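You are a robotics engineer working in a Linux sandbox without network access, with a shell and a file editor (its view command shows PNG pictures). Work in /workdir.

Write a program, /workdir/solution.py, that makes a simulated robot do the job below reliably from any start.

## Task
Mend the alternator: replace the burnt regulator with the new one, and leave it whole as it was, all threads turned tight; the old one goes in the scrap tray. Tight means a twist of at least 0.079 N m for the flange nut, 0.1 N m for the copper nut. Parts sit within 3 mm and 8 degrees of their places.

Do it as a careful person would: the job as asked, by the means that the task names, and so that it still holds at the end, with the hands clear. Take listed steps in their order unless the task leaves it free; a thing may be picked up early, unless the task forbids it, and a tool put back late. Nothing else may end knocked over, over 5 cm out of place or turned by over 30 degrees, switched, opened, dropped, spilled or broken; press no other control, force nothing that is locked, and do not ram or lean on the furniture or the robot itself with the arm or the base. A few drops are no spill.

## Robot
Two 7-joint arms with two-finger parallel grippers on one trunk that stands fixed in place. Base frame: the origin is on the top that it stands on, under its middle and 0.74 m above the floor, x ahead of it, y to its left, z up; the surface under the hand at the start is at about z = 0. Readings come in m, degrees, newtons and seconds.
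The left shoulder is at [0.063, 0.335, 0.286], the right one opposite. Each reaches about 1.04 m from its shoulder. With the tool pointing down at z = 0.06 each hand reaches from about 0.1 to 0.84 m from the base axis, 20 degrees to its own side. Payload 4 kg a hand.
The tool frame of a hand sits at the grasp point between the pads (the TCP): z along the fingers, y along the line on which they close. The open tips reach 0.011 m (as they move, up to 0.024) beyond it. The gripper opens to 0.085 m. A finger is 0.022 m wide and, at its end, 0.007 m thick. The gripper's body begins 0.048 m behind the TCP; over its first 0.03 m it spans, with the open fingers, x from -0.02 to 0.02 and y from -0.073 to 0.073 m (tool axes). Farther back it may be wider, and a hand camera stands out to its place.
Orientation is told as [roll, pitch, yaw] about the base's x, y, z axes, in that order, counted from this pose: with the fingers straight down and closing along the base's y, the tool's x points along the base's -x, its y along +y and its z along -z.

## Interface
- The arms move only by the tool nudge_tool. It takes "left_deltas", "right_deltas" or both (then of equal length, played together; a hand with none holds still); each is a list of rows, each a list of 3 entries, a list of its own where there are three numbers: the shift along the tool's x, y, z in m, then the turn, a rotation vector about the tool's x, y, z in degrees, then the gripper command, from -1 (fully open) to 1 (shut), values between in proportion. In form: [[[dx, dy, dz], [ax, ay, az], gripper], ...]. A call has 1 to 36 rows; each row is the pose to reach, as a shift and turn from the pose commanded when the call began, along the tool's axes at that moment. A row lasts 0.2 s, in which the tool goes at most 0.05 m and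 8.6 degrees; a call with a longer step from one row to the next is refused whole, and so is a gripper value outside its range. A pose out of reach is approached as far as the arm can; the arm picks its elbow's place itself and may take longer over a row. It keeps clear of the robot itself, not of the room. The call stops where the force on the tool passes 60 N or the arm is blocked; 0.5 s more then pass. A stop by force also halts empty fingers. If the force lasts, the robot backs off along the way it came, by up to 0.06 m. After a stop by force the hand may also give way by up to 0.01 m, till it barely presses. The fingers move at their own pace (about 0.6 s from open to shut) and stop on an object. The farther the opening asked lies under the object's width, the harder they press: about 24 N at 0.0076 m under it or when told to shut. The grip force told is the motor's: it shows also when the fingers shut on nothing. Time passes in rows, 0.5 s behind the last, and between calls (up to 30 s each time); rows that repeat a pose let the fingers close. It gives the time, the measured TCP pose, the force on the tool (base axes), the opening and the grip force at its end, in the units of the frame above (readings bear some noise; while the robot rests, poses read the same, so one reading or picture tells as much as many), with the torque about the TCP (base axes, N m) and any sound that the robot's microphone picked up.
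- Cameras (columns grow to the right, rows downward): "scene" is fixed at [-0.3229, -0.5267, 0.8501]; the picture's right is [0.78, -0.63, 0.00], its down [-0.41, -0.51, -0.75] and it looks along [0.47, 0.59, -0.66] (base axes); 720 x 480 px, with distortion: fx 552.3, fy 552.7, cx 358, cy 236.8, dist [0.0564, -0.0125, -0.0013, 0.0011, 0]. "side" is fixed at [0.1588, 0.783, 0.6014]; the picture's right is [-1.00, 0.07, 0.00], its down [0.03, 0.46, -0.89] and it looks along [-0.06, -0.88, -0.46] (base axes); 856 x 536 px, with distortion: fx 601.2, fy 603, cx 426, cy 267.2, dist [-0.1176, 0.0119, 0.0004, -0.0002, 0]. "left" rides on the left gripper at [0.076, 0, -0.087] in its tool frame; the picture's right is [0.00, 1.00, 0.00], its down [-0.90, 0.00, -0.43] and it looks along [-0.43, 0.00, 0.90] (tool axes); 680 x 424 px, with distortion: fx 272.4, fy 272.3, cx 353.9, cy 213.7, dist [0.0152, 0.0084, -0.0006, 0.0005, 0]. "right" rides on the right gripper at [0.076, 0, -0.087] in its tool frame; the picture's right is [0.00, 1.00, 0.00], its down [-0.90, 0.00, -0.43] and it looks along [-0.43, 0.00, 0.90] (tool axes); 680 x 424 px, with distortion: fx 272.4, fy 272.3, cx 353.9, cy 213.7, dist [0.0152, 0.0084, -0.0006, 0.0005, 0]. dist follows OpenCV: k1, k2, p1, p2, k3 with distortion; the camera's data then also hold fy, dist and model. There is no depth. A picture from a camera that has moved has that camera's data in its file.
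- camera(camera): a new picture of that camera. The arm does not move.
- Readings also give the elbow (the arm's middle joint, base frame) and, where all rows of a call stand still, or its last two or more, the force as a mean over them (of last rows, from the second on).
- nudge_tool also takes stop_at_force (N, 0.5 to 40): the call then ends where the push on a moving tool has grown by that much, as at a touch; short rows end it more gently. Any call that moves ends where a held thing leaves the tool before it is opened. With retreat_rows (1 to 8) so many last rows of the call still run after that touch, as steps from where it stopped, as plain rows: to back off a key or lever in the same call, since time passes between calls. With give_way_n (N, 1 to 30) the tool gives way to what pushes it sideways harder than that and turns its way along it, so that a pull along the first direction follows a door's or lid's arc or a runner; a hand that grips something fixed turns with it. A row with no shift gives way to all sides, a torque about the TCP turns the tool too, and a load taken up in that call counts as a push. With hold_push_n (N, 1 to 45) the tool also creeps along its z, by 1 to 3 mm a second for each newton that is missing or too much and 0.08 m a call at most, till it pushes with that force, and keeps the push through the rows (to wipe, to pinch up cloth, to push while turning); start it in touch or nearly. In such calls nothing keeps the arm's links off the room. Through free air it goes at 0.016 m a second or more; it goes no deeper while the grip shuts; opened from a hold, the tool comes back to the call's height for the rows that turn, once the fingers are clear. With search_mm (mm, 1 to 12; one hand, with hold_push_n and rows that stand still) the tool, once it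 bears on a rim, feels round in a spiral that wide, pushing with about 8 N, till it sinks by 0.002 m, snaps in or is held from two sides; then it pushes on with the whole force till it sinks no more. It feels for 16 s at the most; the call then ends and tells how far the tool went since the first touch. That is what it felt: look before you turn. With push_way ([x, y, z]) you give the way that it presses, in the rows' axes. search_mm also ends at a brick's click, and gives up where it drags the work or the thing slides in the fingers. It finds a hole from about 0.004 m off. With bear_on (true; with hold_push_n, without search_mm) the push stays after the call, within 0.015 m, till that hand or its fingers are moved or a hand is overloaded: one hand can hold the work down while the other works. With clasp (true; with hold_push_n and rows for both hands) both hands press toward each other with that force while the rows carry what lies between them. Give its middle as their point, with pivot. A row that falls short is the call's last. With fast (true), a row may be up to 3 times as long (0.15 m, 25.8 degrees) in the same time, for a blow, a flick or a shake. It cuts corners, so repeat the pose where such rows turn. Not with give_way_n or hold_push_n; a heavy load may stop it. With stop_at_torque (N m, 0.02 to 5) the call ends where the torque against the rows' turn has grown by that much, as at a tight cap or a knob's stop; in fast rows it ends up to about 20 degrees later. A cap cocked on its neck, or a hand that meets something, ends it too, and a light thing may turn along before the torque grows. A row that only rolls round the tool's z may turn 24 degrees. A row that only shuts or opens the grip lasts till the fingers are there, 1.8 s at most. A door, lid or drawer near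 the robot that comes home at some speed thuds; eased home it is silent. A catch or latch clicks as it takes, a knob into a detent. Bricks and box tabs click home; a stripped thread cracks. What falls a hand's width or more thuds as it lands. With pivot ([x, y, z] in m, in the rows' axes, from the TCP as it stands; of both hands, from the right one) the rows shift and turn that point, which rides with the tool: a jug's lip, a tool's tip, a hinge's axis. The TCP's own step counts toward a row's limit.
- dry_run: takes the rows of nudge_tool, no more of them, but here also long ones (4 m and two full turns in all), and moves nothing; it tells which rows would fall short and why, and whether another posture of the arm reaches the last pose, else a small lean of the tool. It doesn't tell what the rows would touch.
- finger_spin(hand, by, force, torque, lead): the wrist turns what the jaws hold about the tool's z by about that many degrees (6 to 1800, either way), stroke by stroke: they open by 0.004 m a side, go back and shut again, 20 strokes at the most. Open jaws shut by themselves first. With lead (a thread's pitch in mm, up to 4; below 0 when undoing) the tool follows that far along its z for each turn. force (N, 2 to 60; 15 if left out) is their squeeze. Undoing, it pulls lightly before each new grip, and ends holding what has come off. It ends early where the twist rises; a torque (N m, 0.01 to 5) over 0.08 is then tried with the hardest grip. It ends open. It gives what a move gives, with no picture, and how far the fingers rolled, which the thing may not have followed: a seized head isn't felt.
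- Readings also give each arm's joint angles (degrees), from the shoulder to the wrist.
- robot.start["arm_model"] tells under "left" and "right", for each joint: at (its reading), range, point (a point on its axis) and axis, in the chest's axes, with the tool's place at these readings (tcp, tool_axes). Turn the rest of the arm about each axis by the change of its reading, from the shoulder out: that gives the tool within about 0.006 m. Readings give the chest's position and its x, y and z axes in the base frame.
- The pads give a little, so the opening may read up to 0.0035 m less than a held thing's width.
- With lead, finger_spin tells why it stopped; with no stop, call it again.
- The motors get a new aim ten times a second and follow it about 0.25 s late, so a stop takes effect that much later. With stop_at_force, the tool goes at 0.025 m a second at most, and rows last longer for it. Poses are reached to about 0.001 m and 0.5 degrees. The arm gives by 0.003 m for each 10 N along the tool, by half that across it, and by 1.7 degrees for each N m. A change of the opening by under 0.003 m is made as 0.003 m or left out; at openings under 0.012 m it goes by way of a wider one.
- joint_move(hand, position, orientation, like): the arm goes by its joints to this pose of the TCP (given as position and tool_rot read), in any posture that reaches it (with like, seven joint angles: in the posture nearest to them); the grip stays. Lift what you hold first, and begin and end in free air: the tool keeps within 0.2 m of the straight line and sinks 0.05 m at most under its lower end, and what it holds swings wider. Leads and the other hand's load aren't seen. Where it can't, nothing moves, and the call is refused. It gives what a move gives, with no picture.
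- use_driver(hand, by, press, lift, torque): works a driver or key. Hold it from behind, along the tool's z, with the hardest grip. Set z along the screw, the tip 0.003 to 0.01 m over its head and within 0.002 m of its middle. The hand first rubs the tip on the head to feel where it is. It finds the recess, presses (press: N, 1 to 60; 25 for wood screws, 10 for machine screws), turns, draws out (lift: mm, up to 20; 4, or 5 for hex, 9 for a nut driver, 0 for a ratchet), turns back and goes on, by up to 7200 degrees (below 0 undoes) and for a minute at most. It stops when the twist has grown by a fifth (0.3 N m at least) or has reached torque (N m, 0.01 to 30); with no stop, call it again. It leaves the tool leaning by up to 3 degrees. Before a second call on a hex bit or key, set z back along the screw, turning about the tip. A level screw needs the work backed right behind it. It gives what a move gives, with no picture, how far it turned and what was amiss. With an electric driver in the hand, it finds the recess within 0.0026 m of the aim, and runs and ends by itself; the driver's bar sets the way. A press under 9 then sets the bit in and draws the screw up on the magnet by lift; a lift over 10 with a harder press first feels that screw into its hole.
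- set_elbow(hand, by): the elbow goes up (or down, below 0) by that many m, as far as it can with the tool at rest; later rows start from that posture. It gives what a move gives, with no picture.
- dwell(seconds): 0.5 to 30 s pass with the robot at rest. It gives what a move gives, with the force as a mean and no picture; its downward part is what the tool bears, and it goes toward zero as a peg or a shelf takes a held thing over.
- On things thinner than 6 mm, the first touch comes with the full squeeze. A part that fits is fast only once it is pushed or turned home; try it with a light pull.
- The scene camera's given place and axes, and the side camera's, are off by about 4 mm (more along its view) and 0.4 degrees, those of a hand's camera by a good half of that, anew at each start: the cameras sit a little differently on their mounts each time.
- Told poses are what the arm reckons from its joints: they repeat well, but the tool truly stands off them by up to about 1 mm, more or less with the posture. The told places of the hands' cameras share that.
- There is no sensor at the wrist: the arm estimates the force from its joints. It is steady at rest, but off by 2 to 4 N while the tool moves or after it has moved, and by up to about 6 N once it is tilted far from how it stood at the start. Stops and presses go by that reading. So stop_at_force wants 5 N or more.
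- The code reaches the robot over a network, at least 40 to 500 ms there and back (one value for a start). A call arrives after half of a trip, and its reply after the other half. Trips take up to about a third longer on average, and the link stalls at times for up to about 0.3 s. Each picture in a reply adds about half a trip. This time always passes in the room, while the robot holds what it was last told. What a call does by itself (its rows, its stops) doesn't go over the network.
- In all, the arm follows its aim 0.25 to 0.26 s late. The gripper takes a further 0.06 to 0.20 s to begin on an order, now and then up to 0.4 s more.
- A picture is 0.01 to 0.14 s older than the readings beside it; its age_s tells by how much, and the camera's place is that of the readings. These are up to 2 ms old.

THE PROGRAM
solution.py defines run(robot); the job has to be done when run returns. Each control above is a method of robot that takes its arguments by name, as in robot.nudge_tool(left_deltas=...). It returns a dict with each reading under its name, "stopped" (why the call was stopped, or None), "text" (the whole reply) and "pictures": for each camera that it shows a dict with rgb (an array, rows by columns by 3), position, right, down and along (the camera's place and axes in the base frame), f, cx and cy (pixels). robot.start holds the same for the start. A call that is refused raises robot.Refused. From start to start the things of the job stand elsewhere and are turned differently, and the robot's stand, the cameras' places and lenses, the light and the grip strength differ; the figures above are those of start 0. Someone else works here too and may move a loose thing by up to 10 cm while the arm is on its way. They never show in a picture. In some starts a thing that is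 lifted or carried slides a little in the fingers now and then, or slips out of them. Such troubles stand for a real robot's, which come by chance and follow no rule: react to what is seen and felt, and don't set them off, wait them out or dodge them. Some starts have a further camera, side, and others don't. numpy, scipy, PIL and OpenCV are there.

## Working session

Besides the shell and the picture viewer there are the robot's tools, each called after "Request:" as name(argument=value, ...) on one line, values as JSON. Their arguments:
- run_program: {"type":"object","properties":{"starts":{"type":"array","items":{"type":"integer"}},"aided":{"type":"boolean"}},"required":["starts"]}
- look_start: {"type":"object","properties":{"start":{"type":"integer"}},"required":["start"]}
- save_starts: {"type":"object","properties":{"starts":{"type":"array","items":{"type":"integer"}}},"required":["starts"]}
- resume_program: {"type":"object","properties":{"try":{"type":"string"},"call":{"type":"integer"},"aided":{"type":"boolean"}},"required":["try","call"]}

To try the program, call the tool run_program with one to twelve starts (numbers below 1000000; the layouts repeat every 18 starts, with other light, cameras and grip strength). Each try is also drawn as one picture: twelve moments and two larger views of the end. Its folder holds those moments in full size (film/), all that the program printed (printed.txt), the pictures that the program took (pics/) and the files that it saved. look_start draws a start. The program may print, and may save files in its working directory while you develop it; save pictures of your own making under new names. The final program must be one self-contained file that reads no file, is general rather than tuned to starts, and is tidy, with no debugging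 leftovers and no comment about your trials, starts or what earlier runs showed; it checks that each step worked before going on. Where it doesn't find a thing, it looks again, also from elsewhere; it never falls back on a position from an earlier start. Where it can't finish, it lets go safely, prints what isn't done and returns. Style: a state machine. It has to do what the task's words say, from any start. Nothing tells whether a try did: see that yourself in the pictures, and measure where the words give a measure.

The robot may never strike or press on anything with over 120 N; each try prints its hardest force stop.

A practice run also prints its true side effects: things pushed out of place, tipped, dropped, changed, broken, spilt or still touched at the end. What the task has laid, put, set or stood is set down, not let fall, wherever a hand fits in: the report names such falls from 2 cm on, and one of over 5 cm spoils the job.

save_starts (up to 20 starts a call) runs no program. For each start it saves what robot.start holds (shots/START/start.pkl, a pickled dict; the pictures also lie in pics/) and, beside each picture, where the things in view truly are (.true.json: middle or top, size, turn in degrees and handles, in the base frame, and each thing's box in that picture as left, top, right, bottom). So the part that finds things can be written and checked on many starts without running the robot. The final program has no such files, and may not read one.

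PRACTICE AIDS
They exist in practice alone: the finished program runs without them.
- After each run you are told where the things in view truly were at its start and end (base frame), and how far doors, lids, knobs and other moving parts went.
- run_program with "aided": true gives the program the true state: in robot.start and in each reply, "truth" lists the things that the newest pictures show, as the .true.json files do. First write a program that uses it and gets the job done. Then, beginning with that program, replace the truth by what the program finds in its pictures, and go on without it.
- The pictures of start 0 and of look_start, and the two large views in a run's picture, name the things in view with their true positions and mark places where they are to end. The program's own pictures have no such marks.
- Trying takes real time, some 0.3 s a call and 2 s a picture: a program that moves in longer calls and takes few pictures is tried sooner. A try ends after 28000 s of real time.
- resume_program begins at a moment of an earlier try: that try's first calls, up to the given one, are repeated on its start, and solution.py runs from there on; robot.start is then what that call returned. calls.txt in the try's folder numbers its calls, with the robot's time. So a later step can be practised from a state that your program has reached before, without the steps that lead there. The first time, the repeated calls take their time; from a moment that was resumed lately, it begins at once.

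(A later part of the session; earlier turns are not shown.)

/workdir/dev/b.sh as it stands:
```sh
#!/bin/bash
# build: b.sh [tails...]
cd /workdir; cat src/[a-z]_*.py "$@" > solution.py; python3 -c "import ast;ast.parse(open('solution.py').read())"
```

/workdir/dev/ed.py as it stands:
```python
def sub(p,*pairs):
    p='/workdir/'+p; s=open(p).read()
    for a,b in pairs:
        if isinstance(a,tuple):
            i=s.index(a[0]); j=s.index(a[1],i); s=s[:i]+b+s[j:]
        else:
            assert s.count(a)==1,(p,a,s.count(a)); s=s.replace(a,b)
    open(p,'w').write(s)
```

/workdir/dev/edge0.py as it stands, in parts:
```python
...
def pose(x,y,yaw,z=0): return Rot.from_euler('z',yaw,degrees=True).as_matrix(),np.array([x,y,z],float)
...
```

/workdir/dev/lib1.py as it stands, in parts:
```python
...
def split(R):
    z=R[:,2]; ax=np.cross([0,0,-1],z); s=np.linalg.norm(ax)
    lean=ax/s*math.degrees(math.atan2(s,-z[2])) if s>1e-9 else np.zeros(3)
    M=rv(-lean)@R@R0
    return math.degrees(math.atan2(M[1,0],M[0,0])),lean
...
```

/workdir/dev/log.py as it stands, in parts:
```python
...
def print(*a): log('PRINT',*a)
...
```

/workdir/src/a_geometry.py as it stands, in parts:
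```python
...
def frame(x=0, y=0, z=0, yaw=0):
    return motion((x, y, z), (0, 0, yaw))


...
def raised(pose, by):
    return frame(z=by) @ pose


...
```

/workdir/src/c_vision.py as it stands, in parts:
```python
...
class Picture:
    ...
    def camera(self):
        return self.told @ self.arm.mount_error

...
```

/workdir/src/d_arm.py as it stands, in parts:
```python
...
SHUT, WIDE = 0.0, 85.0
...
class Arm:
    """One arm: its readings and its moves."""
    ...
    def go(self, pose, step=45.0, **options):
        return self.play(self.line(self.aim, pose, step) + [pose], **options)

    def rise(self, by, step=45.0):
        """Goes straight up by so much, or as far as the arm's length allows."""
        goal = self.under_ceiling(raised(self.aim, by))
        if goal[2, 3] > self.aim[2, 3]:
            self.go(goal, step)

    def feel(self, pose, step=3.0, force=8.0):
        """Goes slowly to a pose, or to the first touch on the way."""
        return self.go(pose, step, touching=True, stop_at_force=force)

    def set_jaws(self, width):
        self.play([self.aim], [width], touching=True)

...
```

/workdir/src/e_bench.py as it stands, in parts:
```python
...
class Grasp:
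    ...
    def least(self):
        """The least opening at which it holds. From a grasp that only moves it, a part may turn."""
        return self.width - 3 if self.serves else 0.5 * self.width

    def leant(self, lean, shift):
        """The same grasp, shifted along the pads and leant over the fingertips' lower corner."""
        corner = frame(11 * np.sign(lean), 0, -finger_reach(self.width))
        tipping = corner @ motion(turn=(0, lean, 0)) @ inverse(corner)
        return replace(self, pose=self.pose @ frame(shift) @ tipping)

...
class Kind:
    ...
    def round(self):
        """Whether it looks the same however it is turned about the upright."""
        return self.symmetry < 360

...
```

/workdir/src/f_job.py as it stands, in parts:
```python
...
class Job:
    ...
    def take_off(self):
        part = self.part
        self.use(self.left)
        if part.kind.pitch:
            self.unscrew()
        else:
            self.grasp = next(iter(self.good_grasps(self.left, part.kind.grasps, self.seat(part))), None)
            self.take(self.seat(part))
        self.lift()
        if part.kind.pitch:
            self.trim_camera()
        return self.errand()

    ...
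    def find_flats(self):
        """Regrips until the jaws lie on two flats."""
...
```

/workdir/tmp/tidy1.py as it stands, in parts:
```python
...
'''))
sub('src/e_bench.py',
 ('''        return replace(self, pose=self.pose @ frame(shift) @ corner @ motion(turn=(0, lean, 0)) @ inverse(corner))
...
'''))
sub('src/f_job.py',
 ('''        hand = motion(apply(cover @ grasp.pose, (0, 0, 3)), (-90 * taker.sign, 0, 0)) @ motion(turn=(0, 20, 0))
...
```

Request:
run_program(starts=[155,156,157,158,159,160,161,162,163,164,165,166])

```text
start 155: the program ran to its end; ended at 1123 s after 379 calls; force stops 0; side effects: none; picture: runs/050_start155/film.png
truly, at the start (base frame, m): new regulator middle [0.056, -0.185, 0.012], turned 74.0 degrees; alternator cover middle [0.2, 0.12, 0.153], turned -90.0 degrees; insulating bush middle [0.235, 0.15, 0.167], turned -90.0 degrees; flange nut middle [0.174, 0.16, 0.165], turned -90.0 degrees; flange nut middle [0.174, 0.08, 0.165], turned -90.0 degrees; copper nut middle [0.235, 0.15, 0.177], turned -90.0 degrees; burnt regulator middle [0.167, 0.12, 0.146], turned -90.0 degrees; scrap top [0.186, -0.11, 0.004], turned -90.0 degrees; alternator leaflet middle [0.459, 0.135, 0.133], turned -82.0 degrees
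truly, at the end (base frame, m): new regulator middle [0.167, 0.12, 0.146], turned -90.0 degrees; alternator cover middle [0.201, 0.12, 0.153], turned -90.0 degrees; insulating bush middle [0.235, 0.15, 0.167], turned -90.0 degrees; flange nut middle [0.174, 0.16, 0.165], turned 118.0 degrees; flange nut middle [0.174, 0.08, 0.165], turned 168.0 degrees; copper nut middle [0.235, 0.15, 0.177], turned 119.0 degrees; burnt regulator middle [0.188, -0.103, 0.016], turned -179.0 degrees; scrap top [0.186, -0.11, 0.004], turned -90.0 degrees; clear lid middle [0.24, -0.445, 0.032], turned -90.0 degrees; fuse board leaflet middle [0.474, -0.7, 0.133], turned -90.0 degrees; black relay middle [0.105, -0.51, 0.026], turned -90.0 degrees; grey relay middle [0.105, -0.45, 0.026], turned -90.0 degrees
The alternator is mended.

start 156: the program ran to its end; ended at 1135 s after 496 calls; force stops 0; side effects: none; picture: runs/050_start156/film.png
truly, at the start (base frame, m): new regulator middle [0.044, -0.183, 0.012], turned 3.0 degrees; slip ring guard middle [0.198, 0.02, 0.146], turned -90.0 degrees; alternator cover middle [0.2, 0.02, 0.153], turned -90.0 degrees; insulating bush middle [0.235, 0.05, 0.167], turned -90.0 degrees; flange nut middle [0.174, 0.06, 0.165], turned -90.0 degrees; flange nut middle [0.174, -0.02, 0.165], turned -90.0 degrees; copper nut middle [0.235, 0.05, 0.177], turned -90.0 degrees; burnt regulator middle [0.167, 0.02, 0.146], turned -90.0 degrees; scrap top [0.193, -0.181, 0.004], turned -93.0 degrees; alternator leaflet middle [0.418, -0.021, 0.133], turned -92.0 degrees; scrap tray middle [0.193, -0.181, 0.015], turned -93.0 degrees; bearing cap middle [0.435, -0.31, 0.01], turned -92.0 degrees
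truly, at the end (base frame, m): new regulator middle [0.168, 0.02, 0.146], turned -90.0 degrees; alternator cover middle [0.201, 0.02, 0.153], turned -90.0 degrees; insulating bush middle [0.235, 0.05, 0.167], turned -120.0 degrees; flange nut middle [0.174, 0.06, 0.165], turned 171.0 degrees; flange nut middle [0.174, -0.02, 0.165], turned 164.0 degrees; copper nut middle [0.235, 0.05, 0.177], turned 112.0 degrees; burnt regulator middle [0.195, -0.175, 0.016], turned -178.0 degrees; scrap top [0.193, -0.181, 0.004], turned -93.0 degrees; clear lid middle [0.24, -0.545, 0.032], turned -90.0 degrees; grey relay middle [0.105, -0.55, 0.026], turned -90.0 degrees; black relay middle [0.105, -0.61, 0.026], turned -90.0 degrees
new regulator: the arm has not got there (stopped in row 5 (left hand): the held thing left the tool; the commanded pose is now the measured one)
insulating bush: it is not where it was
The alternator is mended.

start 157: the program ran to its end; ended at 1251 s after 401 calls; force stops 0; side effects: none; picture: runs/050_start157/film.png
truly, at the start (base frame, m): new regulator middle [0.11, -0.121, 0.012], turned -138.0 degrees; slip ring guard middle [0.198, 0.07, 0.146], turned -90.0 degrees; alternator cover middle [0.2, 0.07, 0.153], turned -90.0 degrees; insulating bush middle [0.235, 0.1, 0.167], turned -90.0 degrees; flange nut middle [0.174, 0.11, 0.165], turned -90.0 degrees; flange nut middle [0.174, 0.03, 0.165], turned -90.0 degrees; copper nut middle [0.235, 0.1, 0.177], turned -90.0 degrees; burnt regulator middle [0.167, 0.07, 0.146], turned -90.0 degrees; scrap top [0.289, -0.16, 0.004], turned -92.0 degrees; alternator leaflet middle [0.491, 0.019, 0.133], turned -86.0 degrees; scrap tray middle [0.289, -0.16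, 0.015], turned -92.0 degrees
truly, at the end (base frame, m): new regulator middle [0.167, 0.07, 0.146], turned -90.0 degrees; slip ring guard middle [0.198, 0.069, 0.146], turned -89.0 degrees; alternator cover middle [0.201, 0.07, 0.153], turned -90.0 degrees; insulating bush middle [0.235, 0.1, 0.167], turned -91.0 degrees; flange nut middle [0.174, 0.11, 0.165], turned 178.0 degrees; flange nut middle [0.174, 0.03, 0.165], turned 169.0 degrees; copper nut middle [0.235, 0.1, 0.177], turned 121.0 degrees; burnt regulator middle [0.287, -0.153, 0.016], turned -180.0 degrees; scrap top [0.289, -0.16, 0.004], turned -92.0 degrees; clear lid middle [0.24, -0.495, 0.032], turned -90.0 degrees; grey relay middle [0.105, -0.5, 0.026], turned -90.0 degrees; black relay middle [0.105, -0.56, 0.026], turned -90.0 degrees; fuse board leaflet middle [0.474, -0.75, 0.133], turned -90.0 degrees
new regulator: it is not where it was
The alternator is mended.

start 158: the program ran to its end; ended at 1246 s after 484 calls; force stops 0; side effects: none; picture: runs/050_start158/film.png
truly, at the start (base frame, m): new regulator middle [0.101, -0.201, 0.012], turned -121.0 degrees; alternator cover middle [0.15, 0.12, 0.153], turned -90.0 degrees; insulating bush middle [0.185, 0.15, 0.167], turned -90.0 degrees; flange nut middle [0.124, 0.16, 0.165], turned -90.0 degrees; flange nut middle [0.124, 0.08, 0.165], turned -90.0 degrees; copper nut middle [0.185, 0.15, 0.177], turned -90.0 degrees; burnt regulator middle [0.117, 0.12, 0.146], turned -90.0 degrees; scrap top [0.189, -0.06, 0.004], turned -4.0 degrees; alternator leaflet middle [0.46, 0.119, 0.133], turned -85.0 degrees; bearing cap middle [0.385, -0.21, 0.01], turned -92.0 degrees
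truly, at the end (base frame, m): new regulator middle [0.117, 0.12, 0.146], turned -90.0 degrees; slip ring guard middle [0.148, 0.12, 0.146], turned -88.0 degrees; alternator cover middle [0.15, 0.12, 0.153], turned -91.0 degrees; insulating bush middle [0.184, 0.15, 0.167], turned -89.0 degrees; flange nut middle [0.124, 0.16, 0.165], turned 162.0 degrees; flange nut middle [0.124, 0.08, 0.165], turned 154.0 degrees; copper nut middle [0.185, 0.15, 0.177], turned 46.0 degrees; burnt regulator middle [0.185, -0.057, 0.016], turned -156.0 degrees; scrap top [0.189, -0.06, 0.004], turned -4.0 degrees; fuse board leaflet middle [0.424, -0.7, 0.133], turned -90.0 degrees; clear lid middle [0.19, -0.445, 0.032], turned -90.0 degrees
copper nut: the fingers have not taken it
copper nut: the fingers have not taken it
copper nut: the fingers have not taken it
The alternator is mended.

start 159: the program ran to its end; ended at 1127 s after 423 calls; force stops 0; side effects: none; picture: runs/050_start159/film.png
truly, at the start (base frame, m): new regulator middle [0.084, -0.097, 0.012], turned -74.0 degrees; alternator cover middle [0.2, 0.12, 0.153], turned -90.0 degrees; insulating bush middle [0.235, 0.15, 0.167], turned -90.0 degrees; flange nut middle [0.174, 0.16, 0.165], turned -90.0 degrees; flange nut middle [0.174, 0.08, 0.165], turned -90.0 degrees; copper nut middle [0.235, 0.15, 0.177], turned -90.0 degrees; burnt regulator middle [0.167, 0.12, 0.146], turned -90.0 degrees; scrap top [0.234, -0.102, 0.004], turned -125.0 degrees; alternator leaflet middle [0.453, 0.245, 0.133], turned -88.0 degrees; scrap tray middle [0.234, -0.102, 0.015], turned -125.0 degrees; bearing cap middle [0.435, -0.21, 0.01], turned -92.0 degrees
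truly, at the end (base frame, m): new regulator middle [0.168, 0.12, 0.146], turned -90.0 degrees; alternator cover middle [0.2, 0.119, 0.153], turned -90.0 degrees; insulating bush middle [0.235, 0.149, 0.167], turned -89.0 degrees; flange nut middle [0.174, 0.16, 0.165], turned 122.0 degrees; flange nut middle [0.174, 0.08, 0.165], turned 171.0 degrees; copper nut middle [0.235, 0.15, 0.177], turned 124.0 degrees; burnt regulator middle [0.229, -0.095, 0.016], turned -160.0 degrees; scrap top [0.234, -0.102, 0.004], turned -125.0 degrees; clear lid middle [0.24, -0.445, 0.032], turned -90.0 degrees; fuse board leaflet middle [0.474, -0.7, 0.133], turned -90.0 degrees; black relay middle [0.105, -0.51, 0.026], turned -90.0 degrees; grey relay middle [0.105, -0.45, 0.026], turned -90.0 degrees
alternator cover: it is not where it was
The alternator is mended.

start 160: the program ran to its end; ended at 1073 s after 378 calls; force stops 0; side effects: none; picture: runs/050_start160/film.png
truly, at the start (base frame, m): new regulator middle [0.252, 0.059, 0.012], turned 74.0 degrees; slip ring guard middle [0.148, 0.07, 0.146], turned -90.0 degrees; alternator cover middle [0.15, 0.07, 0.153], turned -90.0 degrees; insulating bush middle [0.185, 0.1, 0.167], turned -90.0 degrees; flange nut middle [0.124, 0.11, 0.165], turned -90.0 degrees; flange nut middle [0.124, 0.03, 0.165], turned -90.0 degrees; copper nut middle [0.185, 0.1, 0.177], turned -90.0 degrees; burnt regulator middle [0.117, 0.07, 0.146], turned -90.0 degrees; scrap top [0.206, -0.132, 0.004], turned -105.0 degrees; alternator leaflet middle [0.439, 0.004, 0.133], turned -88.0 degrees; scrap tray middle [0.206, -0.132, 0.015], turned -105.0 degrees; bearing cap middle [0.385, -0.26, 0.01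], turned -92.0 degrees
truly, at the end (base frame, m): new regulator middle [0.117, 0.07, 0.146], turned -90.0 degrees; slip ring guard middle [0.148, 0.07, 0.146], turned -89.0 degrees; alternator cover middle [0.151, 0.07, 0.153], turned -90.0 degrees; insulating bush middle [0.185, 0.1, 0.167], turned -88.0 degrees; flange nut middle [0.124, 0.11, 0.165], turned 165.0 degrees; flange nut middle [0.124, 0.03, 0.165], turned 157.0 degrees; copper nut middle [0.185, 0.1, 0.177], turned 169.0 degrees; burnt regulator middle [0.202, -0.133, 0.016], turned -136.0 degrees; scrap top [0.206, -0.132, 0.004], turned -105.0 degrees; clear lid middle [0.19, -0.495, 0.032], turned -90.0 degrees; fuse board leaflet middle [0.424, -0.75, 0.133], turned -90.0 degrees
The alternator is mended.

start 161: the program ran to its end; ended at 1027 s after 466 calls; force stops 0; side effects: none; picture: runs/050_start161/film.png
truly, at the start (base frame, m): new regulator middle [0.051, -0.12, 0.012], turned -113.0 degrees; slip ring guard middle [0.198, 0.02, 0.146], turned -90.0 degrees; alternator cover middle [0.2, 0.02, 0.153], turned -90.0 degrees; insulating bush middle [0.235, 0.05, 0.167], turned -90.0 degrees; flange nut middle [0.174, 0.06, 0.165], turned -90.0 degrees; flange nut middle [0.174, -0.02, 0.165], turned -90.0 degrees; copper nut middle [0.235, 0.05, 0.177], turned -90.0 degrees; burnt regulator middle [0.167, 0.02, 0.146], turned -90.0 degrees; scrap top [0.196, -0.183, 0.004], turned -173.0 degrees; alternator leaflet middle [0.45, -0.021, 0.133], turned -74.0 degrees; scrap tray middle [0.196, -0.183, 0.015], turned -173.0 degrees; bearing cap middle [0.435, -0.31, 0.01], turned -92.0 degrees
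truly, at the end (base frame, m): new regulator middle [0.167, 0.02, 0.146], turned -89.0 degrees; alternator cover middle [0.2, 0.019, 0.153], turned -90.0 degrees; insulating bush middle [0.235, 0.05, 0.167], turned -90.0 degrees; flange nut middle [0.174, 0.06, 0.165], turned 164.0 degrees; flange nut middle [0.174, -0.02, 0.165], turned 158.0 degrees; copper nut middle [0.235, 0.05, 0.177], turned 164.0 degrees; burnt regulator middle [0.194, -0.183, 0.016], turned -159.0 degrees; scrap top [0.196, -0.183, 0.004], turned -173.0 degrees; clear lid middle [0.24, -0.545, 0.032], turned -90.0 degrees; camshaft middle [0.268, 0.695, 0.041], turned 0.0 degrees; grey relay middle [0.105, -0.55, 0.026], turned -90.0 degrees; black relay middle [0.105, -0.61, 0.026], turned -90.0 degrees; camshaft rest middle [0.323, 0.695, 0.02], turned 0.0 degrees
flange nut: it is not where it was
The alternator is mended.

start 162: the program ran to its end; ended at 1001 s after 370 calls; force stops 0; side effects: none; picture: runs/050_start162/film.png
truly, at the start (base frame, m): new regulator middle [0.009, -0.135, 0.012], turned 38.0 degrees; alternator cover middle [0.15, 0.07, 0.153], turned -90.0 degrees; insulating bush middle [0.185, 0.1, 0.167], turned -90.0 degrees; flange nut middle [0.124, 0.11, 0.165], turned -90.0 degrees; flange nut middle [0.124, 0.03, 0.165], turned -90.0 degrees; copper nut middle [0.185, 0.1, 0.177], turned -90.0 degrees; burnt regulator middle [0.117, 0.07, 0.146], turned -90.0 degrees; scrap top [0.154, -0.166, 0.004], turned -100.0 degrees; alternator leaflet middle [0.423, 0.046, 0.133], turned -106.0 degrees
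truly, at the end (base frame, m): new regulator middle [0.117, 0.07, 0.146], turned -90.0 degrees; slip ring guard middle [0.147, 0.069, 0.146], turned -89.0 degrees; alternator cover middle [0.15, 0.07, 0.153], turned -91.0 degrees; insulating bush middle [0.185, 0.1, 0.167], turned -91.0 degrees; flange nut middle [0.124, 0.11, 0.165], turned 163.0 degrees; flange nut middle [0.124, 0.03, 0.165], turned 158.0 degrees; copper nut middle [0.185, 0.1, 0.177], turned 167.0 degrees; burnt regulator middle [0.152, -0.16, 0.016], turned 171.0 degrees; scrap top [0.154, -0.166, 0.004], turned -100.0 degrees; clear lid middle [0.19, -0.495, 0.032], turned -90.0 degrees; fuse board leaflet middle [0.424, -0.75, 0.133], turned -90.0 degrees
The alternator is mended.

start 163: the program ran to its end; ended at 1052 s after 381 calls; force stops 0; side effects: none; picture: runs/050_start163/film.png
truly, at the start (base frame, m): new regulator middle [0.085, -0.047, 0.012], turned 88.0 degrees; slip ring guard middle [0.198, 0.12, 0.146], turned -90.0 degrees; alternator cover middle [0.2, 0.12, 0.153], turned -90.0 degrees; insulating bush middle [0.235, 0.15, 0.167], turned -90.0 degrees; flange nut middle [0.174, 0.16, 0.165], turned -90.0 degrees; flange nut middle [0.174, 0.08, 0.165], turned -90.0 degrees; copper nut middle [0.235, 0.15, 0.177], turned -90.0 degrees; burnt regulator middle [0.167, 0.12, 0.146], turned -90.0 degrees; scrap top [0.235, -0.103, 0.004], turned -80.0 degrees; alternator leaflet middle [0.458, 0.04, 0.133], turned -80.0 degrees
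truly, at the end (base frame, m): new regulator middle [0.167, 0.12, 0.146], turned -90.0 degrees; alternator cover middle [0.201, 0.12, 0.153], turned -90.0 degrees; insulating bush middle [0.235, 0.15, 0.167], turned -90.0 degrees; flange nut middle [0.174, 0.16, 0.165], turned 113.0 degrees; flange nut middle [0.174, 0.08, 0.165], turned 163.0 degrees; copper nut middle [0.235, 0.15, 0.177], turned 115.0 degrees; burnt regulator middle [0.233, -0.098, 0.016], turned -167.0 degrees; scrap top [0.235, -0.103, 0.004], turned -80.0 degrees; clear lid middle [0.24, -0.445, 0.032], turned -90.0 degrees; fuse board leaflet middle [0.474, -0.7, 0.133], turned -90.0 degrees; black relay middle [0.105, -0.51, 0.026], turned -90.0 degrees; grey relay middle [0.105, -0.45, 0.026], turned -90.0 degrees
The alternator is mended.

start 164: the program ran to its end; ended at 1379 s after 547 calls; force stops 0; side effects: none; picture: runs/050_start164/film.png
truly, at the start (base frame, m): new regulator middle [0.062, 0.169, 0.012], turned -63.0 degrees; slip ring guard middle [0.198, 0.12, 0.146], turned -90.0 degrees; alternator cover middle [0.2, 0.12, 0.153], turned -90.0 degrees; insulating bush middle [0.235, 0.15, 0.167], turned -90.0 degrees; flange nut middle [0.174, 0.16, 0.165], turned -90.0 degrees; flange nut middle [0.174, 0.08, 0.165], turned -90.0 degrees; copper nut middle [0.235, 0.15, 0.177], turned -90.0 degrees; burnt regulator middle [0.167, 0.12, 0.146], turned -90.0 degrees; scrap top [0.136, -0.122, 0.004], turned -73.0 degrees; alternator leaflet middle [0.438, 0.127, 0.133], turned -98.0 degrees; bearing cap middle [0.435, -0.21, 0.01], turned -92.0 degrees; scrap tray middle [0.136, -0.122, 0.015], turned -73.0 degrees
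truly, at the end (base frame, m): new regulator middle [0.167, 0.12, 0.146], turned -90.0 degrees; alternator cover middle [0.201, 0.12, 0.153], turned -90.0 degrees; insulating bush middle [0.235, 0.15, 0.167], turned -89.0 degrees; flange nut middle [0.174, 0.16, 0.165], turned 120.0 degrees; flange nut middle [0.174, 0.08, 0.165], turned 167.0 degrees; copper nut middle [0.235, 0.15, 0.177], turned -120.0 degrees; burnt regulator middle [0.133, -0.12, 0.016], turned -165.0 degrees; scrap top [0.135, -0.122, 0.004], turned -73.0 degrees; clear lid middle [0.24, -0.445, 0.032], turned -90.0 degrees; fuse board leaflet middle [0.474, -0.7, 0.133], turned -90.0 degrees; black relay middle [0.105, -0.51, 0.026], turned -90.0 degrees; grey relay middle [0.105, -0.45, 0.026], turned -90.0 degrees
alternator cover: the arm has not got there (stopped in row 4 (left hand): the held thing left the tool; the commanded pose is now the measured one)
new regulator: the arm has not got there (stopped in row 4 (left hand): the held thing left the tool; the commanded pose is now the measured one)
flange nut: it is not where it was
copper nut: it is not where it was
The alternator is mended.

start 165: the program ran to its end; ended at 1023 s after 365 calls; force stops 0; side effects: none; picture: runs/050_start165/film.png
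truly, at the start (base frame, m): new regulator middle [0.029, -0.14, 0.012], turned 155.0 degrees; slip ring guard middle [0.198, 0.12, 0.146], turned -90.0 degrees; alternator cover middle [0.2, 0.12, 0.153], turned -90.0 degrees; insulating bush middle [0.235, 0.15, 0.167], turned -90.0 degrees; flange nut middle [0.174, 0.16, 0.165], turned -90.0 degrees; flange nut middle [0.174, 0.08, 0.165], turned -90.0 degrees; copper nut middle [0.235, 0.15, 0.177], turned -90.0 degrees; burnt regulator middle [0.167, 0.12, 0.146], turned -90.0 degrees; scrap top [0.237, -0.096, 0.004], turned -100.0 degrees; alternator leaflet middle [0.462, 0.085, 0.133], turned -80.0 degrees; scrap tray middle [0.237, -0.096, 0.015], turned -100.0 degrees; bearing cap middle [0.435, -0.21, 0.01], turned -92.0 degrees
truly, at the end (base frame, m): new regulator middle [0.167, 0.12, 0.146], turned -90.0 degrees; slip ring guard middle [0.197, 0.12, 0.146], turned -90.0 degrees; alternator cover middle [0.2, 0.12, 0.153], turned -90.0 degrees; insulating bush middle [0.235, 0.149, 0.167], turned -90.0 degrees; flange nut middle [0.174, 0.16, 0.165], turned 124.0 degrees; flange nut middle [0.174, 0.08, 0.165], turned 113.0 degrees; copper nut middle [0.235, 0.15, 0.177], turned 127.0 degrees; burnt regulator middle [0.237, -0.095, 0.016], turned -129.0 degrees; scrap top [0.237, -0.096, 0.004], turned -100.0 degrees; clear lid middle [0.24, -0.445, 0.032], turned -90.0 degrees; fuse board leaflet middle [0.474, -0.7, 0.133], turned -90.0 degrees; black relay middle [0.105, -0.51, 0.026], turned -90.0 degrees; grey relay middle [0.105, -0.45, 0.026], turned -90.0 degrees
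The alternator is mended.

start 166: the program ran to its end; ended at 1279 s after 418 calls; force stops 0; side effects: none; picture: runs/050_start166/film.png
truly, at the start (base frame, m): new regulator middle [0.053, -0.154, 0.012], turned 113.0 degrees; alternator cover middle [0.2, 0.12, 0.153], turned -90.0 degrees; insulating bush middle [0.235, 0.15, 0.167], turned -90.0 degrees; flange nut middle [0.174, 0.16, 0.165], turned -90.0 degrees; flange nut middle [0.174, 0.08, 0.165], turned -90.0 degrees; copper nut middle [0.235, 0.15, 0.177], turned -90.0 degrees; burnt regulator middle [0.167, 0.12, 0.146], turned -90.0 degrees; scrap top [0.186, -0.1, 0.004], turned -90.0 degrees; alternator leaflet middle [0.435, 0.202, 0.133], turned -91.0 degrees; bearing cap middle [0.435, -0.21, 0.01], turned -92.0 degrees; scrap tray middle [0.186, -0.1, 0.015], turned -90.0 degrees
truly, at the end (base frame, m): new regulator middle [0.167, 0.12, 0.146], turned -90.0 degrees; alternator cover middle [0.201, 0.121, 0.153], turned -90.0 degrees; insulating bush middle [0.235, 0.15, 0.167], turned -90.0 degrees; flange nut middle [0.174, 0.16, 0.165], turned 124.0 degrees; flange nut middle [0.174, 0.08, 0.165], turned 174.0 degrees; copper nut middle [0.235, 0.15, 0.177], turned 127.0 degrees; burnt regulator middle [0.185, -0.093, 0.016], turned -179.0 degrees; scrap top [0.186, -0.1, 0.004], turned -90.0 degrees; clear lid middle [0.24, -0.445, 0.032], turned -90.0 degrees; fuse board leaflet middle [0.474, -0.7, 0.133], turned -90.0 degrees; black relay middle [0.105, -0.51, 0.026], turned -90.0 degrees; grey relay middle [0.105, -0.45, 0.026], turned -90.0 degrees
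flange nut: the fingers have not taken it
The alternator is mended.
```

```bash
cd /workdir; R=runs/050_start158; python3 - <<'EOF'
import glob,os
R='runs/050_start158'
calls=[l.split() for l in open(R+'/calls.txt')]
cams=[(int(c[0]),c[1]) for c in calls if c[3]=='camera']
pics=sorted(os.path.basename(p) for p in glob.glob(R+'/pics/*.png') if not os.path.basename(p).startswith('000'))
print(len(cams),len(pics))
print(' '.join(f'{p[:3]}{p[4]}={c[0]}@{c[1]}' for p,c in zip(pics,cams)))
EOF
```

```text
63 63
008l=6@12.1 011l=9@16.5 015l=12@19.9 019l=15@24.0 023l=18@31.5 027l=21@37.2 031l=24@42.7 035l=27@48.2 076l=57@169.2 083l=63@180.8 096l=74@199.2 133l=104@306.7 140l=110@316.4 175l=140@429.5 181l=146@440.9 193l=157@462.2 205l=168@483.7 213l=176@499.8 220l=182@508.7 223l=185@513.9 231l=193@529.6 238l=199@539.8 241l=202@545.6 249l=210@558.5 256l=216@567.6 259l=219@572.6 267l=227@585.9 274l=233@597.1 277l=236@601.7 285l=244@615.1 318l=274@732.0 326l=282@744.2 359l=312@866.8 367l=320@878.4 373l=326@887.6 376l=329@892.0 386l=338@904.2 389l=341@908.4 392l=344@913.1 395l=347@916.6 398l=350@919.5 401l=353@927.5 404l=356@938.0 422l=373@975.4 425l=376@978.2 428l=379@981.4 431l=382@984.5 434l=385@987.4 437l=388@994.8 441l=391@999.4 444l=394@1010.8 457l=407@1033.5 460l=410@1036.2 463l=413@1039.5 466l=416@1042.8 469l=419@1045.8 473l=422@1053.8 476l=425@1058.5 479l=428@1072.5 490l=439@1089.5 493l=442@1093.2 504l=452@1112.0 536l=482@1239.4
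```

```bash
cd /workdir; P=runs/050_start158/pics; python3 dev/mont.py tmp/m.png 4 2.2 crop=280,150,430,300 $P/083_left.png $P/376_left.png $P/401_left.png $P/404_left.png $P/422_left.png $P/437_left.png $P/441_left.png $P/444_left.png $P/457_left.png $P/473_left.png $P/476_left.png $P/479_left.png $P/490_left.png $P/493_left.png $P/504_left.png; awk '$1>=329 && $1<=445 && $4!="dry_run"' runs/050_start158/calls.txt | awk '{printf "%s:%s:%s ", $1,$2,substr($4,1,1)}'
```

```text
329:892.0:c 331:894.1:n 332:896.3:n 333:897.7:n 334:898.9:n 335:900.7:n 337:904.0:n 338:904.2:c 340:908.1:n 341:908.4:c 343:912.8:n 344:913.1:c 346:916.4:n 347:916.6:c 349:919.2:n 350:919.5:c 352:927.2:n 353:927.5:c 355:937.7:n 356:938.0:c 358:940.2:n 359:942.6:n 360:944.0:n 361:946.4:n 362:949.3:n 363:951.6:n 364:954.0:n 365:956.4:n 366:958.3:n 367:959.9:n 369:963.8:n 370:971.6:j 372:975.1:n 373:975.4:c 375:978.0:n 376:978.2:c 378:981.1:n 379:981.4:c 381:984.1:n 382:984.5:c 384:987.1:n 385:987.4:c 387:994.5:n 388:994.8:c 390:999.1:n 391:999.4:c 393:1010.5:n 394:1010.8:c 396:1012.9:n 397:1015.3:n 398:1016.5:n 399:1018.8:n 400:1021.1:n 401:1023.4:n 402:1026.6:n 403:1028.0:n 404:1029.7:n 406:1033.0:n 407:1033.5:c 409:1036.0:n 410:1036.2:c 412:1039.2:n 413:1039.5:c 415:1042.5:n 416:1042.8:c 418:1045.5:n 419:1045.8:c 421:1053.5:n 422:1053.8:c 424:1058.2:n 425:1058.5:c 427:1072.3:n 428:1072.5:c 430:1074.7:n 431:1076.9:n 432:1078.1:n 433:1079.9:n 435:1083.8:n 436:1086.4:n 437:1087.6:n 438:1089.2:n 439:1089.5:c 441:1092.9:n 442:1093.2:c 444:1095.3:n 445:1097.5:n 
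```

View /workdir/tmp/m.png

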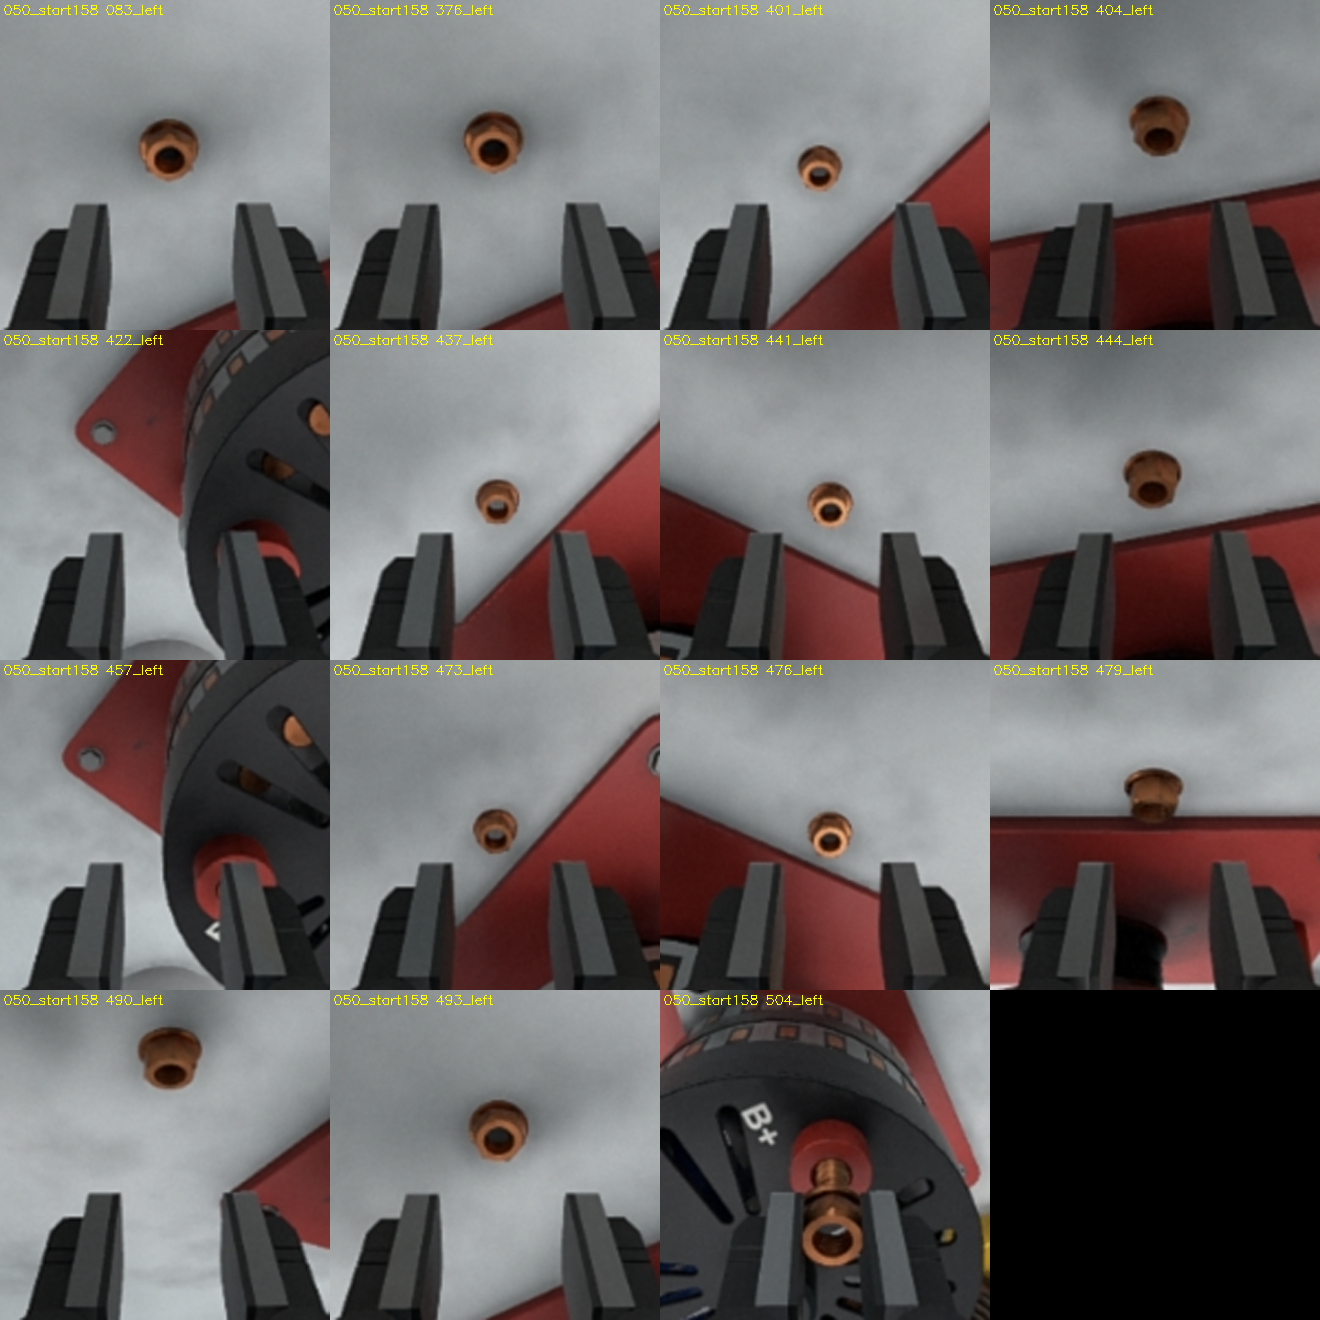

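```bash
cd /workdir; dev/b.sh dev/log.py
```

```text
(no output)
```

Request:
run_program(starts=[158], aided=true)

```text
start 158: the program ran to its end; ended at 1041 s after 368 calls; force stops 0; side effects: none; picture: runs/051_start158/film.png
truly, at the start (base frame, m): new regulator middle [0.101, -0.201, 0.012], turned -121.0 degrees; alternator cover middle [0.15, 0.12, 0.153], turned -90.0 degrees; insulating bush middle [0.185, 0.15, 0.167], turned -90.0 degrees; flange nut middle [0.124, 0.16, 0.165], turned -90.0 degrees; flange nut middle [0.124, 0.08, 0.165], turned -90.0 degrees; copper nut middle [0.185, 0.15, 0.177], turned -90.0 degrees; burnt regulator middle [0.117, 0.12, 0.146], turned -90.0 degrees; scrap top [0.189, -0.06, 0.004], turned -4.0 degrees; alternator leaflet middle [0.46, 0.119, 0.133], turned -85.0 degrees; bearing cap middle [0.385, -0.21, 0.01], turned -92.0 degrees
truly, at the end (base frame, m): new regulator middle [0.117, 0.12, 0.146], turned -90.0 degrees; slip ring guard middle [0.148, 0.119, 0.146], turned -91.0 degrees; alternator cover middle [0.15, 0.119, 0.153], turned -90.0 degrees; insulating bush middle [0.185, 0.15, 0.167], turned -90.0 degrees; flange nut middle [0.124, 0.16, 0.165], turned 162.0 degrees; flange nut middle [0.124, 0.08, 0.165], turned 153.0 degrees; copper nut middle [0.185, 0.15, 0.177], turned 107.0 degrees; burnt regulator middle [0.185, -0.057, 0.016], turned -170.0 degrees; scrap top [0.189, -0.06, 0.004], turned -4.0 degrees; fuse board leaflet middle [0.424, -0.7, 0.133], turned -90.0 degrees; clear lid middle [0.19, -0.445, 0.032], turned -90.0 degrees
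end INSPECT burnt regulator 1041
```

```bash
cd /workdir; cat > solution.py <<'EOF'
def run(robot):
    s=robot.start
    print({k:s[k] for k in('left_position','left_tool_rot','left_width','left_grasp_force')})
    print([t for t in s.get('truth',[]) if t['name']=='copper nut'])
    r=robot.camera(camera='left')
    print([t for t in r.get('truth',[]) if t['name']=='copper nut'])
EOF
```

```text
(no output)
```

Request:
resume_program(try="050_start158", call=360, aided=true)

```text
start 158: the program ran to its end; ended at 945 s after 1 calls; force stops 0; side effects: al battery nut is still touched; picture: runs/052_start158/film.png
truly, at the start (base frame, m): new regulator middle [0.101, -0.201, 0.012], turned -121.0 degrees; alternator cover middle [0.15, 0.12, 0.153], turned -90.0 degrees; insulating bush middle [0.185, 0.15, 0.167], turned -90.0 degrees; flange nut middle [0.124, 0.16, 0.165], turned -90.0 degrees; flange nut middle [0.124, 0.08, 0.165], turned -90.0 degrees; copper nut middle [0.185, 0.15, 0.177], turned -90.0 degrees; burnt regulator middle [0.117, 0.12, 0.146], turned -90.0 degrees; scrap top [0.189, -0.06, 0.004], turned -4.0 degrees; alternator leaflet middle [0.46, 0.119, 0.133], turned -85.0 degrees; bearing cap middle [0.385, -0.21, 0.01], turned -92.0 degrees
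truly, at the end (base frame, m): new regulator middle [0.117, 0.12, 0.146], turned -90.0 degrees; alternator cover middle [0.15, 0.12, 0.153], turned -91.0 degrees; insulating bush middle [0.184, 0.15, 0.167], turned -88.0 degrees; flange nut middle [0.124, 0.16, 0.165], turned 162.0 degrees; flange nut middle [0.124, 0.08, 0.165], turned 153.0 degrees; copper nut middle [0.261, 0.101, 0.005], turned 28.0 degrees; burnt regulator middle [0.185, -0.057, 0.016], turned -156.0 degrees; scrap top [0.189, -0.06, 0.004], turned -4.0 degrees; scrap tray middle [0.189, -0.06, 0.015], turned -4.0 degrees; alternator leaflet middle [0.46, 0.119, 0.133], turned -85.0 degrees; bearing cap middle [0.385, -0.21, 0.01], turned -92.0 degrees; fuse board leaflet middle [0.424, -0.7, 0.133], turned -90.0 degrees; clear lid middle [0.19, -0.445, 0.032], turned -90.0 degrees
{'left_position': [0.2616, 0.1007, 0.0283], 'left_tool_rot': [-0.2, -15.0, 165.0], 'left_width': 0.0143, 'left_grasp_force': 38.6}
[{'name': 'copper nut', 'centre': [0.261, 0.101, 0.005], 'size': [0.017, 0.017, 0.009], 'yaw': 28.0, 'tilt': 0, 'foot_top_z': [0.0, 0.009]}]
[{'name': 'copper nut', 'centre': [0.261, 0.101, 0.005], 'size': [0.017, 0.017, 0.009], 'yaw': 28.0, 'tilt': 0, 'foot_top_z': [0.0, 0.009]}]
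```

```bash
cd /workdir; cat > tmp/e.py <<'EOF'
import sys
sys.path.insert(0,'dev')
from ed import sub
sub('src/f_job.py',
 ('''        if part.kind.pitch:
            self.find_flats()
        if not grasp.least + 1 < arm.opening < grasp.width + 2:
''','''        if part.kind.pitch and grasp.serves:
            self.find_flats()
        if not grasp.least + 1 < arm.opening < grasp.most:
'''))
sub('src/e_bench.py',
 ('''        return self.width - 3 if self.serves else 0.5 * self.width

''','''        return self.width - 3 if self.serves else 0.5 * self.width

    @property
    def most(self):
        return self.width + (2 if self.serves else 4.5)

'''))
EOF
python3 tmp/e.py; cat > tmp/tail.py <<'EOF'

def run(robot):
    st=dict(robot.dwell(seconds=0.5)); st['pictures']={s:robot.camera(camera=s)['pictures'][s] for s in('left','right')}; robot.start=st
    arm=Arm(robot,'left'); arm.jaws=SHUT; start=arm.aim
    def show(w):
        print(w,round(arm.opening,1),arm.pose[:3,3].round(),[(t['centre'],t['tilt']) for t in robot.camera(camera='left')['truth'] if t['name']=='copper nut'])
    arm.feel(raised(start,20),step=5,force=15); show('lifted')
    arm.go(frame(25,0,60)@start); show('carried')
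    arm.go(frame(25,0,20)@start); arm.feel(frame(25,0,-1)@start,step=5,force=7); show('down')
    arm.set_jaws(21); arm.rise(45,15); show('let go')
EOF
dev/b.sh tmp/tail.py
```

```text
(no output)
```

Request:
resume_program(try="050_start158", call=360, aided=true)

```text
start 158: the program ran to its end; ended at 958 s after 13 calls; force stops 0; side effects: none; picture: runs/053_start158/film.png
truly, at the start (base frame, m): new regulator middle [0.101, -0.201, 0.012], turned -121.0 degrees; alternator cover middle [0.15, 0.12, 0.153], turned -90.0 degrees; insulating bush middle [0.185, 0.15, 0.167], turned -90.0 degrees; flange nut middle [0.124, 0.16, 0.165], turned -90.0 degrees; flange nut middle [0.124, 0.08, 0.165], turned -90.0 degrees; copper nut middle [0.185, 0.15, 0.177], turned -90.0 degrees; burnt regulator middle [0.117, 0.12, 0.146], turned -90.0 degrees; scrap top [0.189, -0.06, 0.004], turned -4.0 degrees; alternator leaflet middle [0.46, 0.119, 0.133], turned -85.0 degrees; bearing cap middle [0.385, -0.21, 0.01], turned -92.0 degrees
truly, at the end (base frame, m): new regulator middle [0.117, 0.12, 0.146], turned -90.0 degrees; alternator cover middle [0.15, 0.12, 0.153], turned -91.0 degrees; insulating bush middle [0.184, 0.15, 0.167], turned -88.0 degrees; flange nut middle [0.124, 0.16, 0.165], turned 162.0 degrees; flange nut middle [0.124, 0.08, 0.165], turned 153.0 degrees; copper nut middle [0.286, 0.101, 0.005], turned 29.0 degrees; burnt regulator middle [0.185, -0.057, 0.016], turned -156.0 degrees; scrap top [0.189, -0.06, 0.004], turned -4.0 degrees; alternator leaflet middle [0.46, 0.119, 0.133], turned -85.0 degrees; scrap tray middle [0.189, -0.06, 0.015], turned -4.0 degrees; bearing cap middle [0.385, -0.21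, 0.01], turned -92.0 degrees; fuse board leaflet middle [0.424, -0.7, 0.133], turned -90.0 degrees; clear lid middle [0.19, -0.445, 0.032], turned -90.0 degrees
lifted 14.3 [261. 101.  49.] [([0.26, 0.101, 0.025], 0)]
carried 14.3 [287. 101.  89.] [([0.286, 0.101, 0.065], 0)]
down 14.3 [287. 100.  28.] [([0.286, 0.101, 0.005], 0)]
let go 21.3 [286. 100.  73.] [([0.286, 0.101, 0.005], 0)]
```

```bash
cd /workdir; dev/b.sh; python3 dev/unused.py | head -1; diff solution.py bak/solution_050.py; cp solution.py bak/solution_054.py
```

```text
once: ['turn_over', 'take_off', '__post_init__', 'back_off', 'tighten', 'give_up', 'hand_over', 'pick_up', 'inspect']
944,947d943
<     @property
<     def most(self):
<         return self.width + (2 if self.serves else 4.5)
< 
1887c1883
<         if part.kind.pitch and grasp.serves:
---
>         if part.kind.pitch:
1889c1885
<         if not grasp.least + 1 < arm.opening < grasp.most:
---
>         if not grasp.least + 1 < arm.opening < grasp.width + 2:
```

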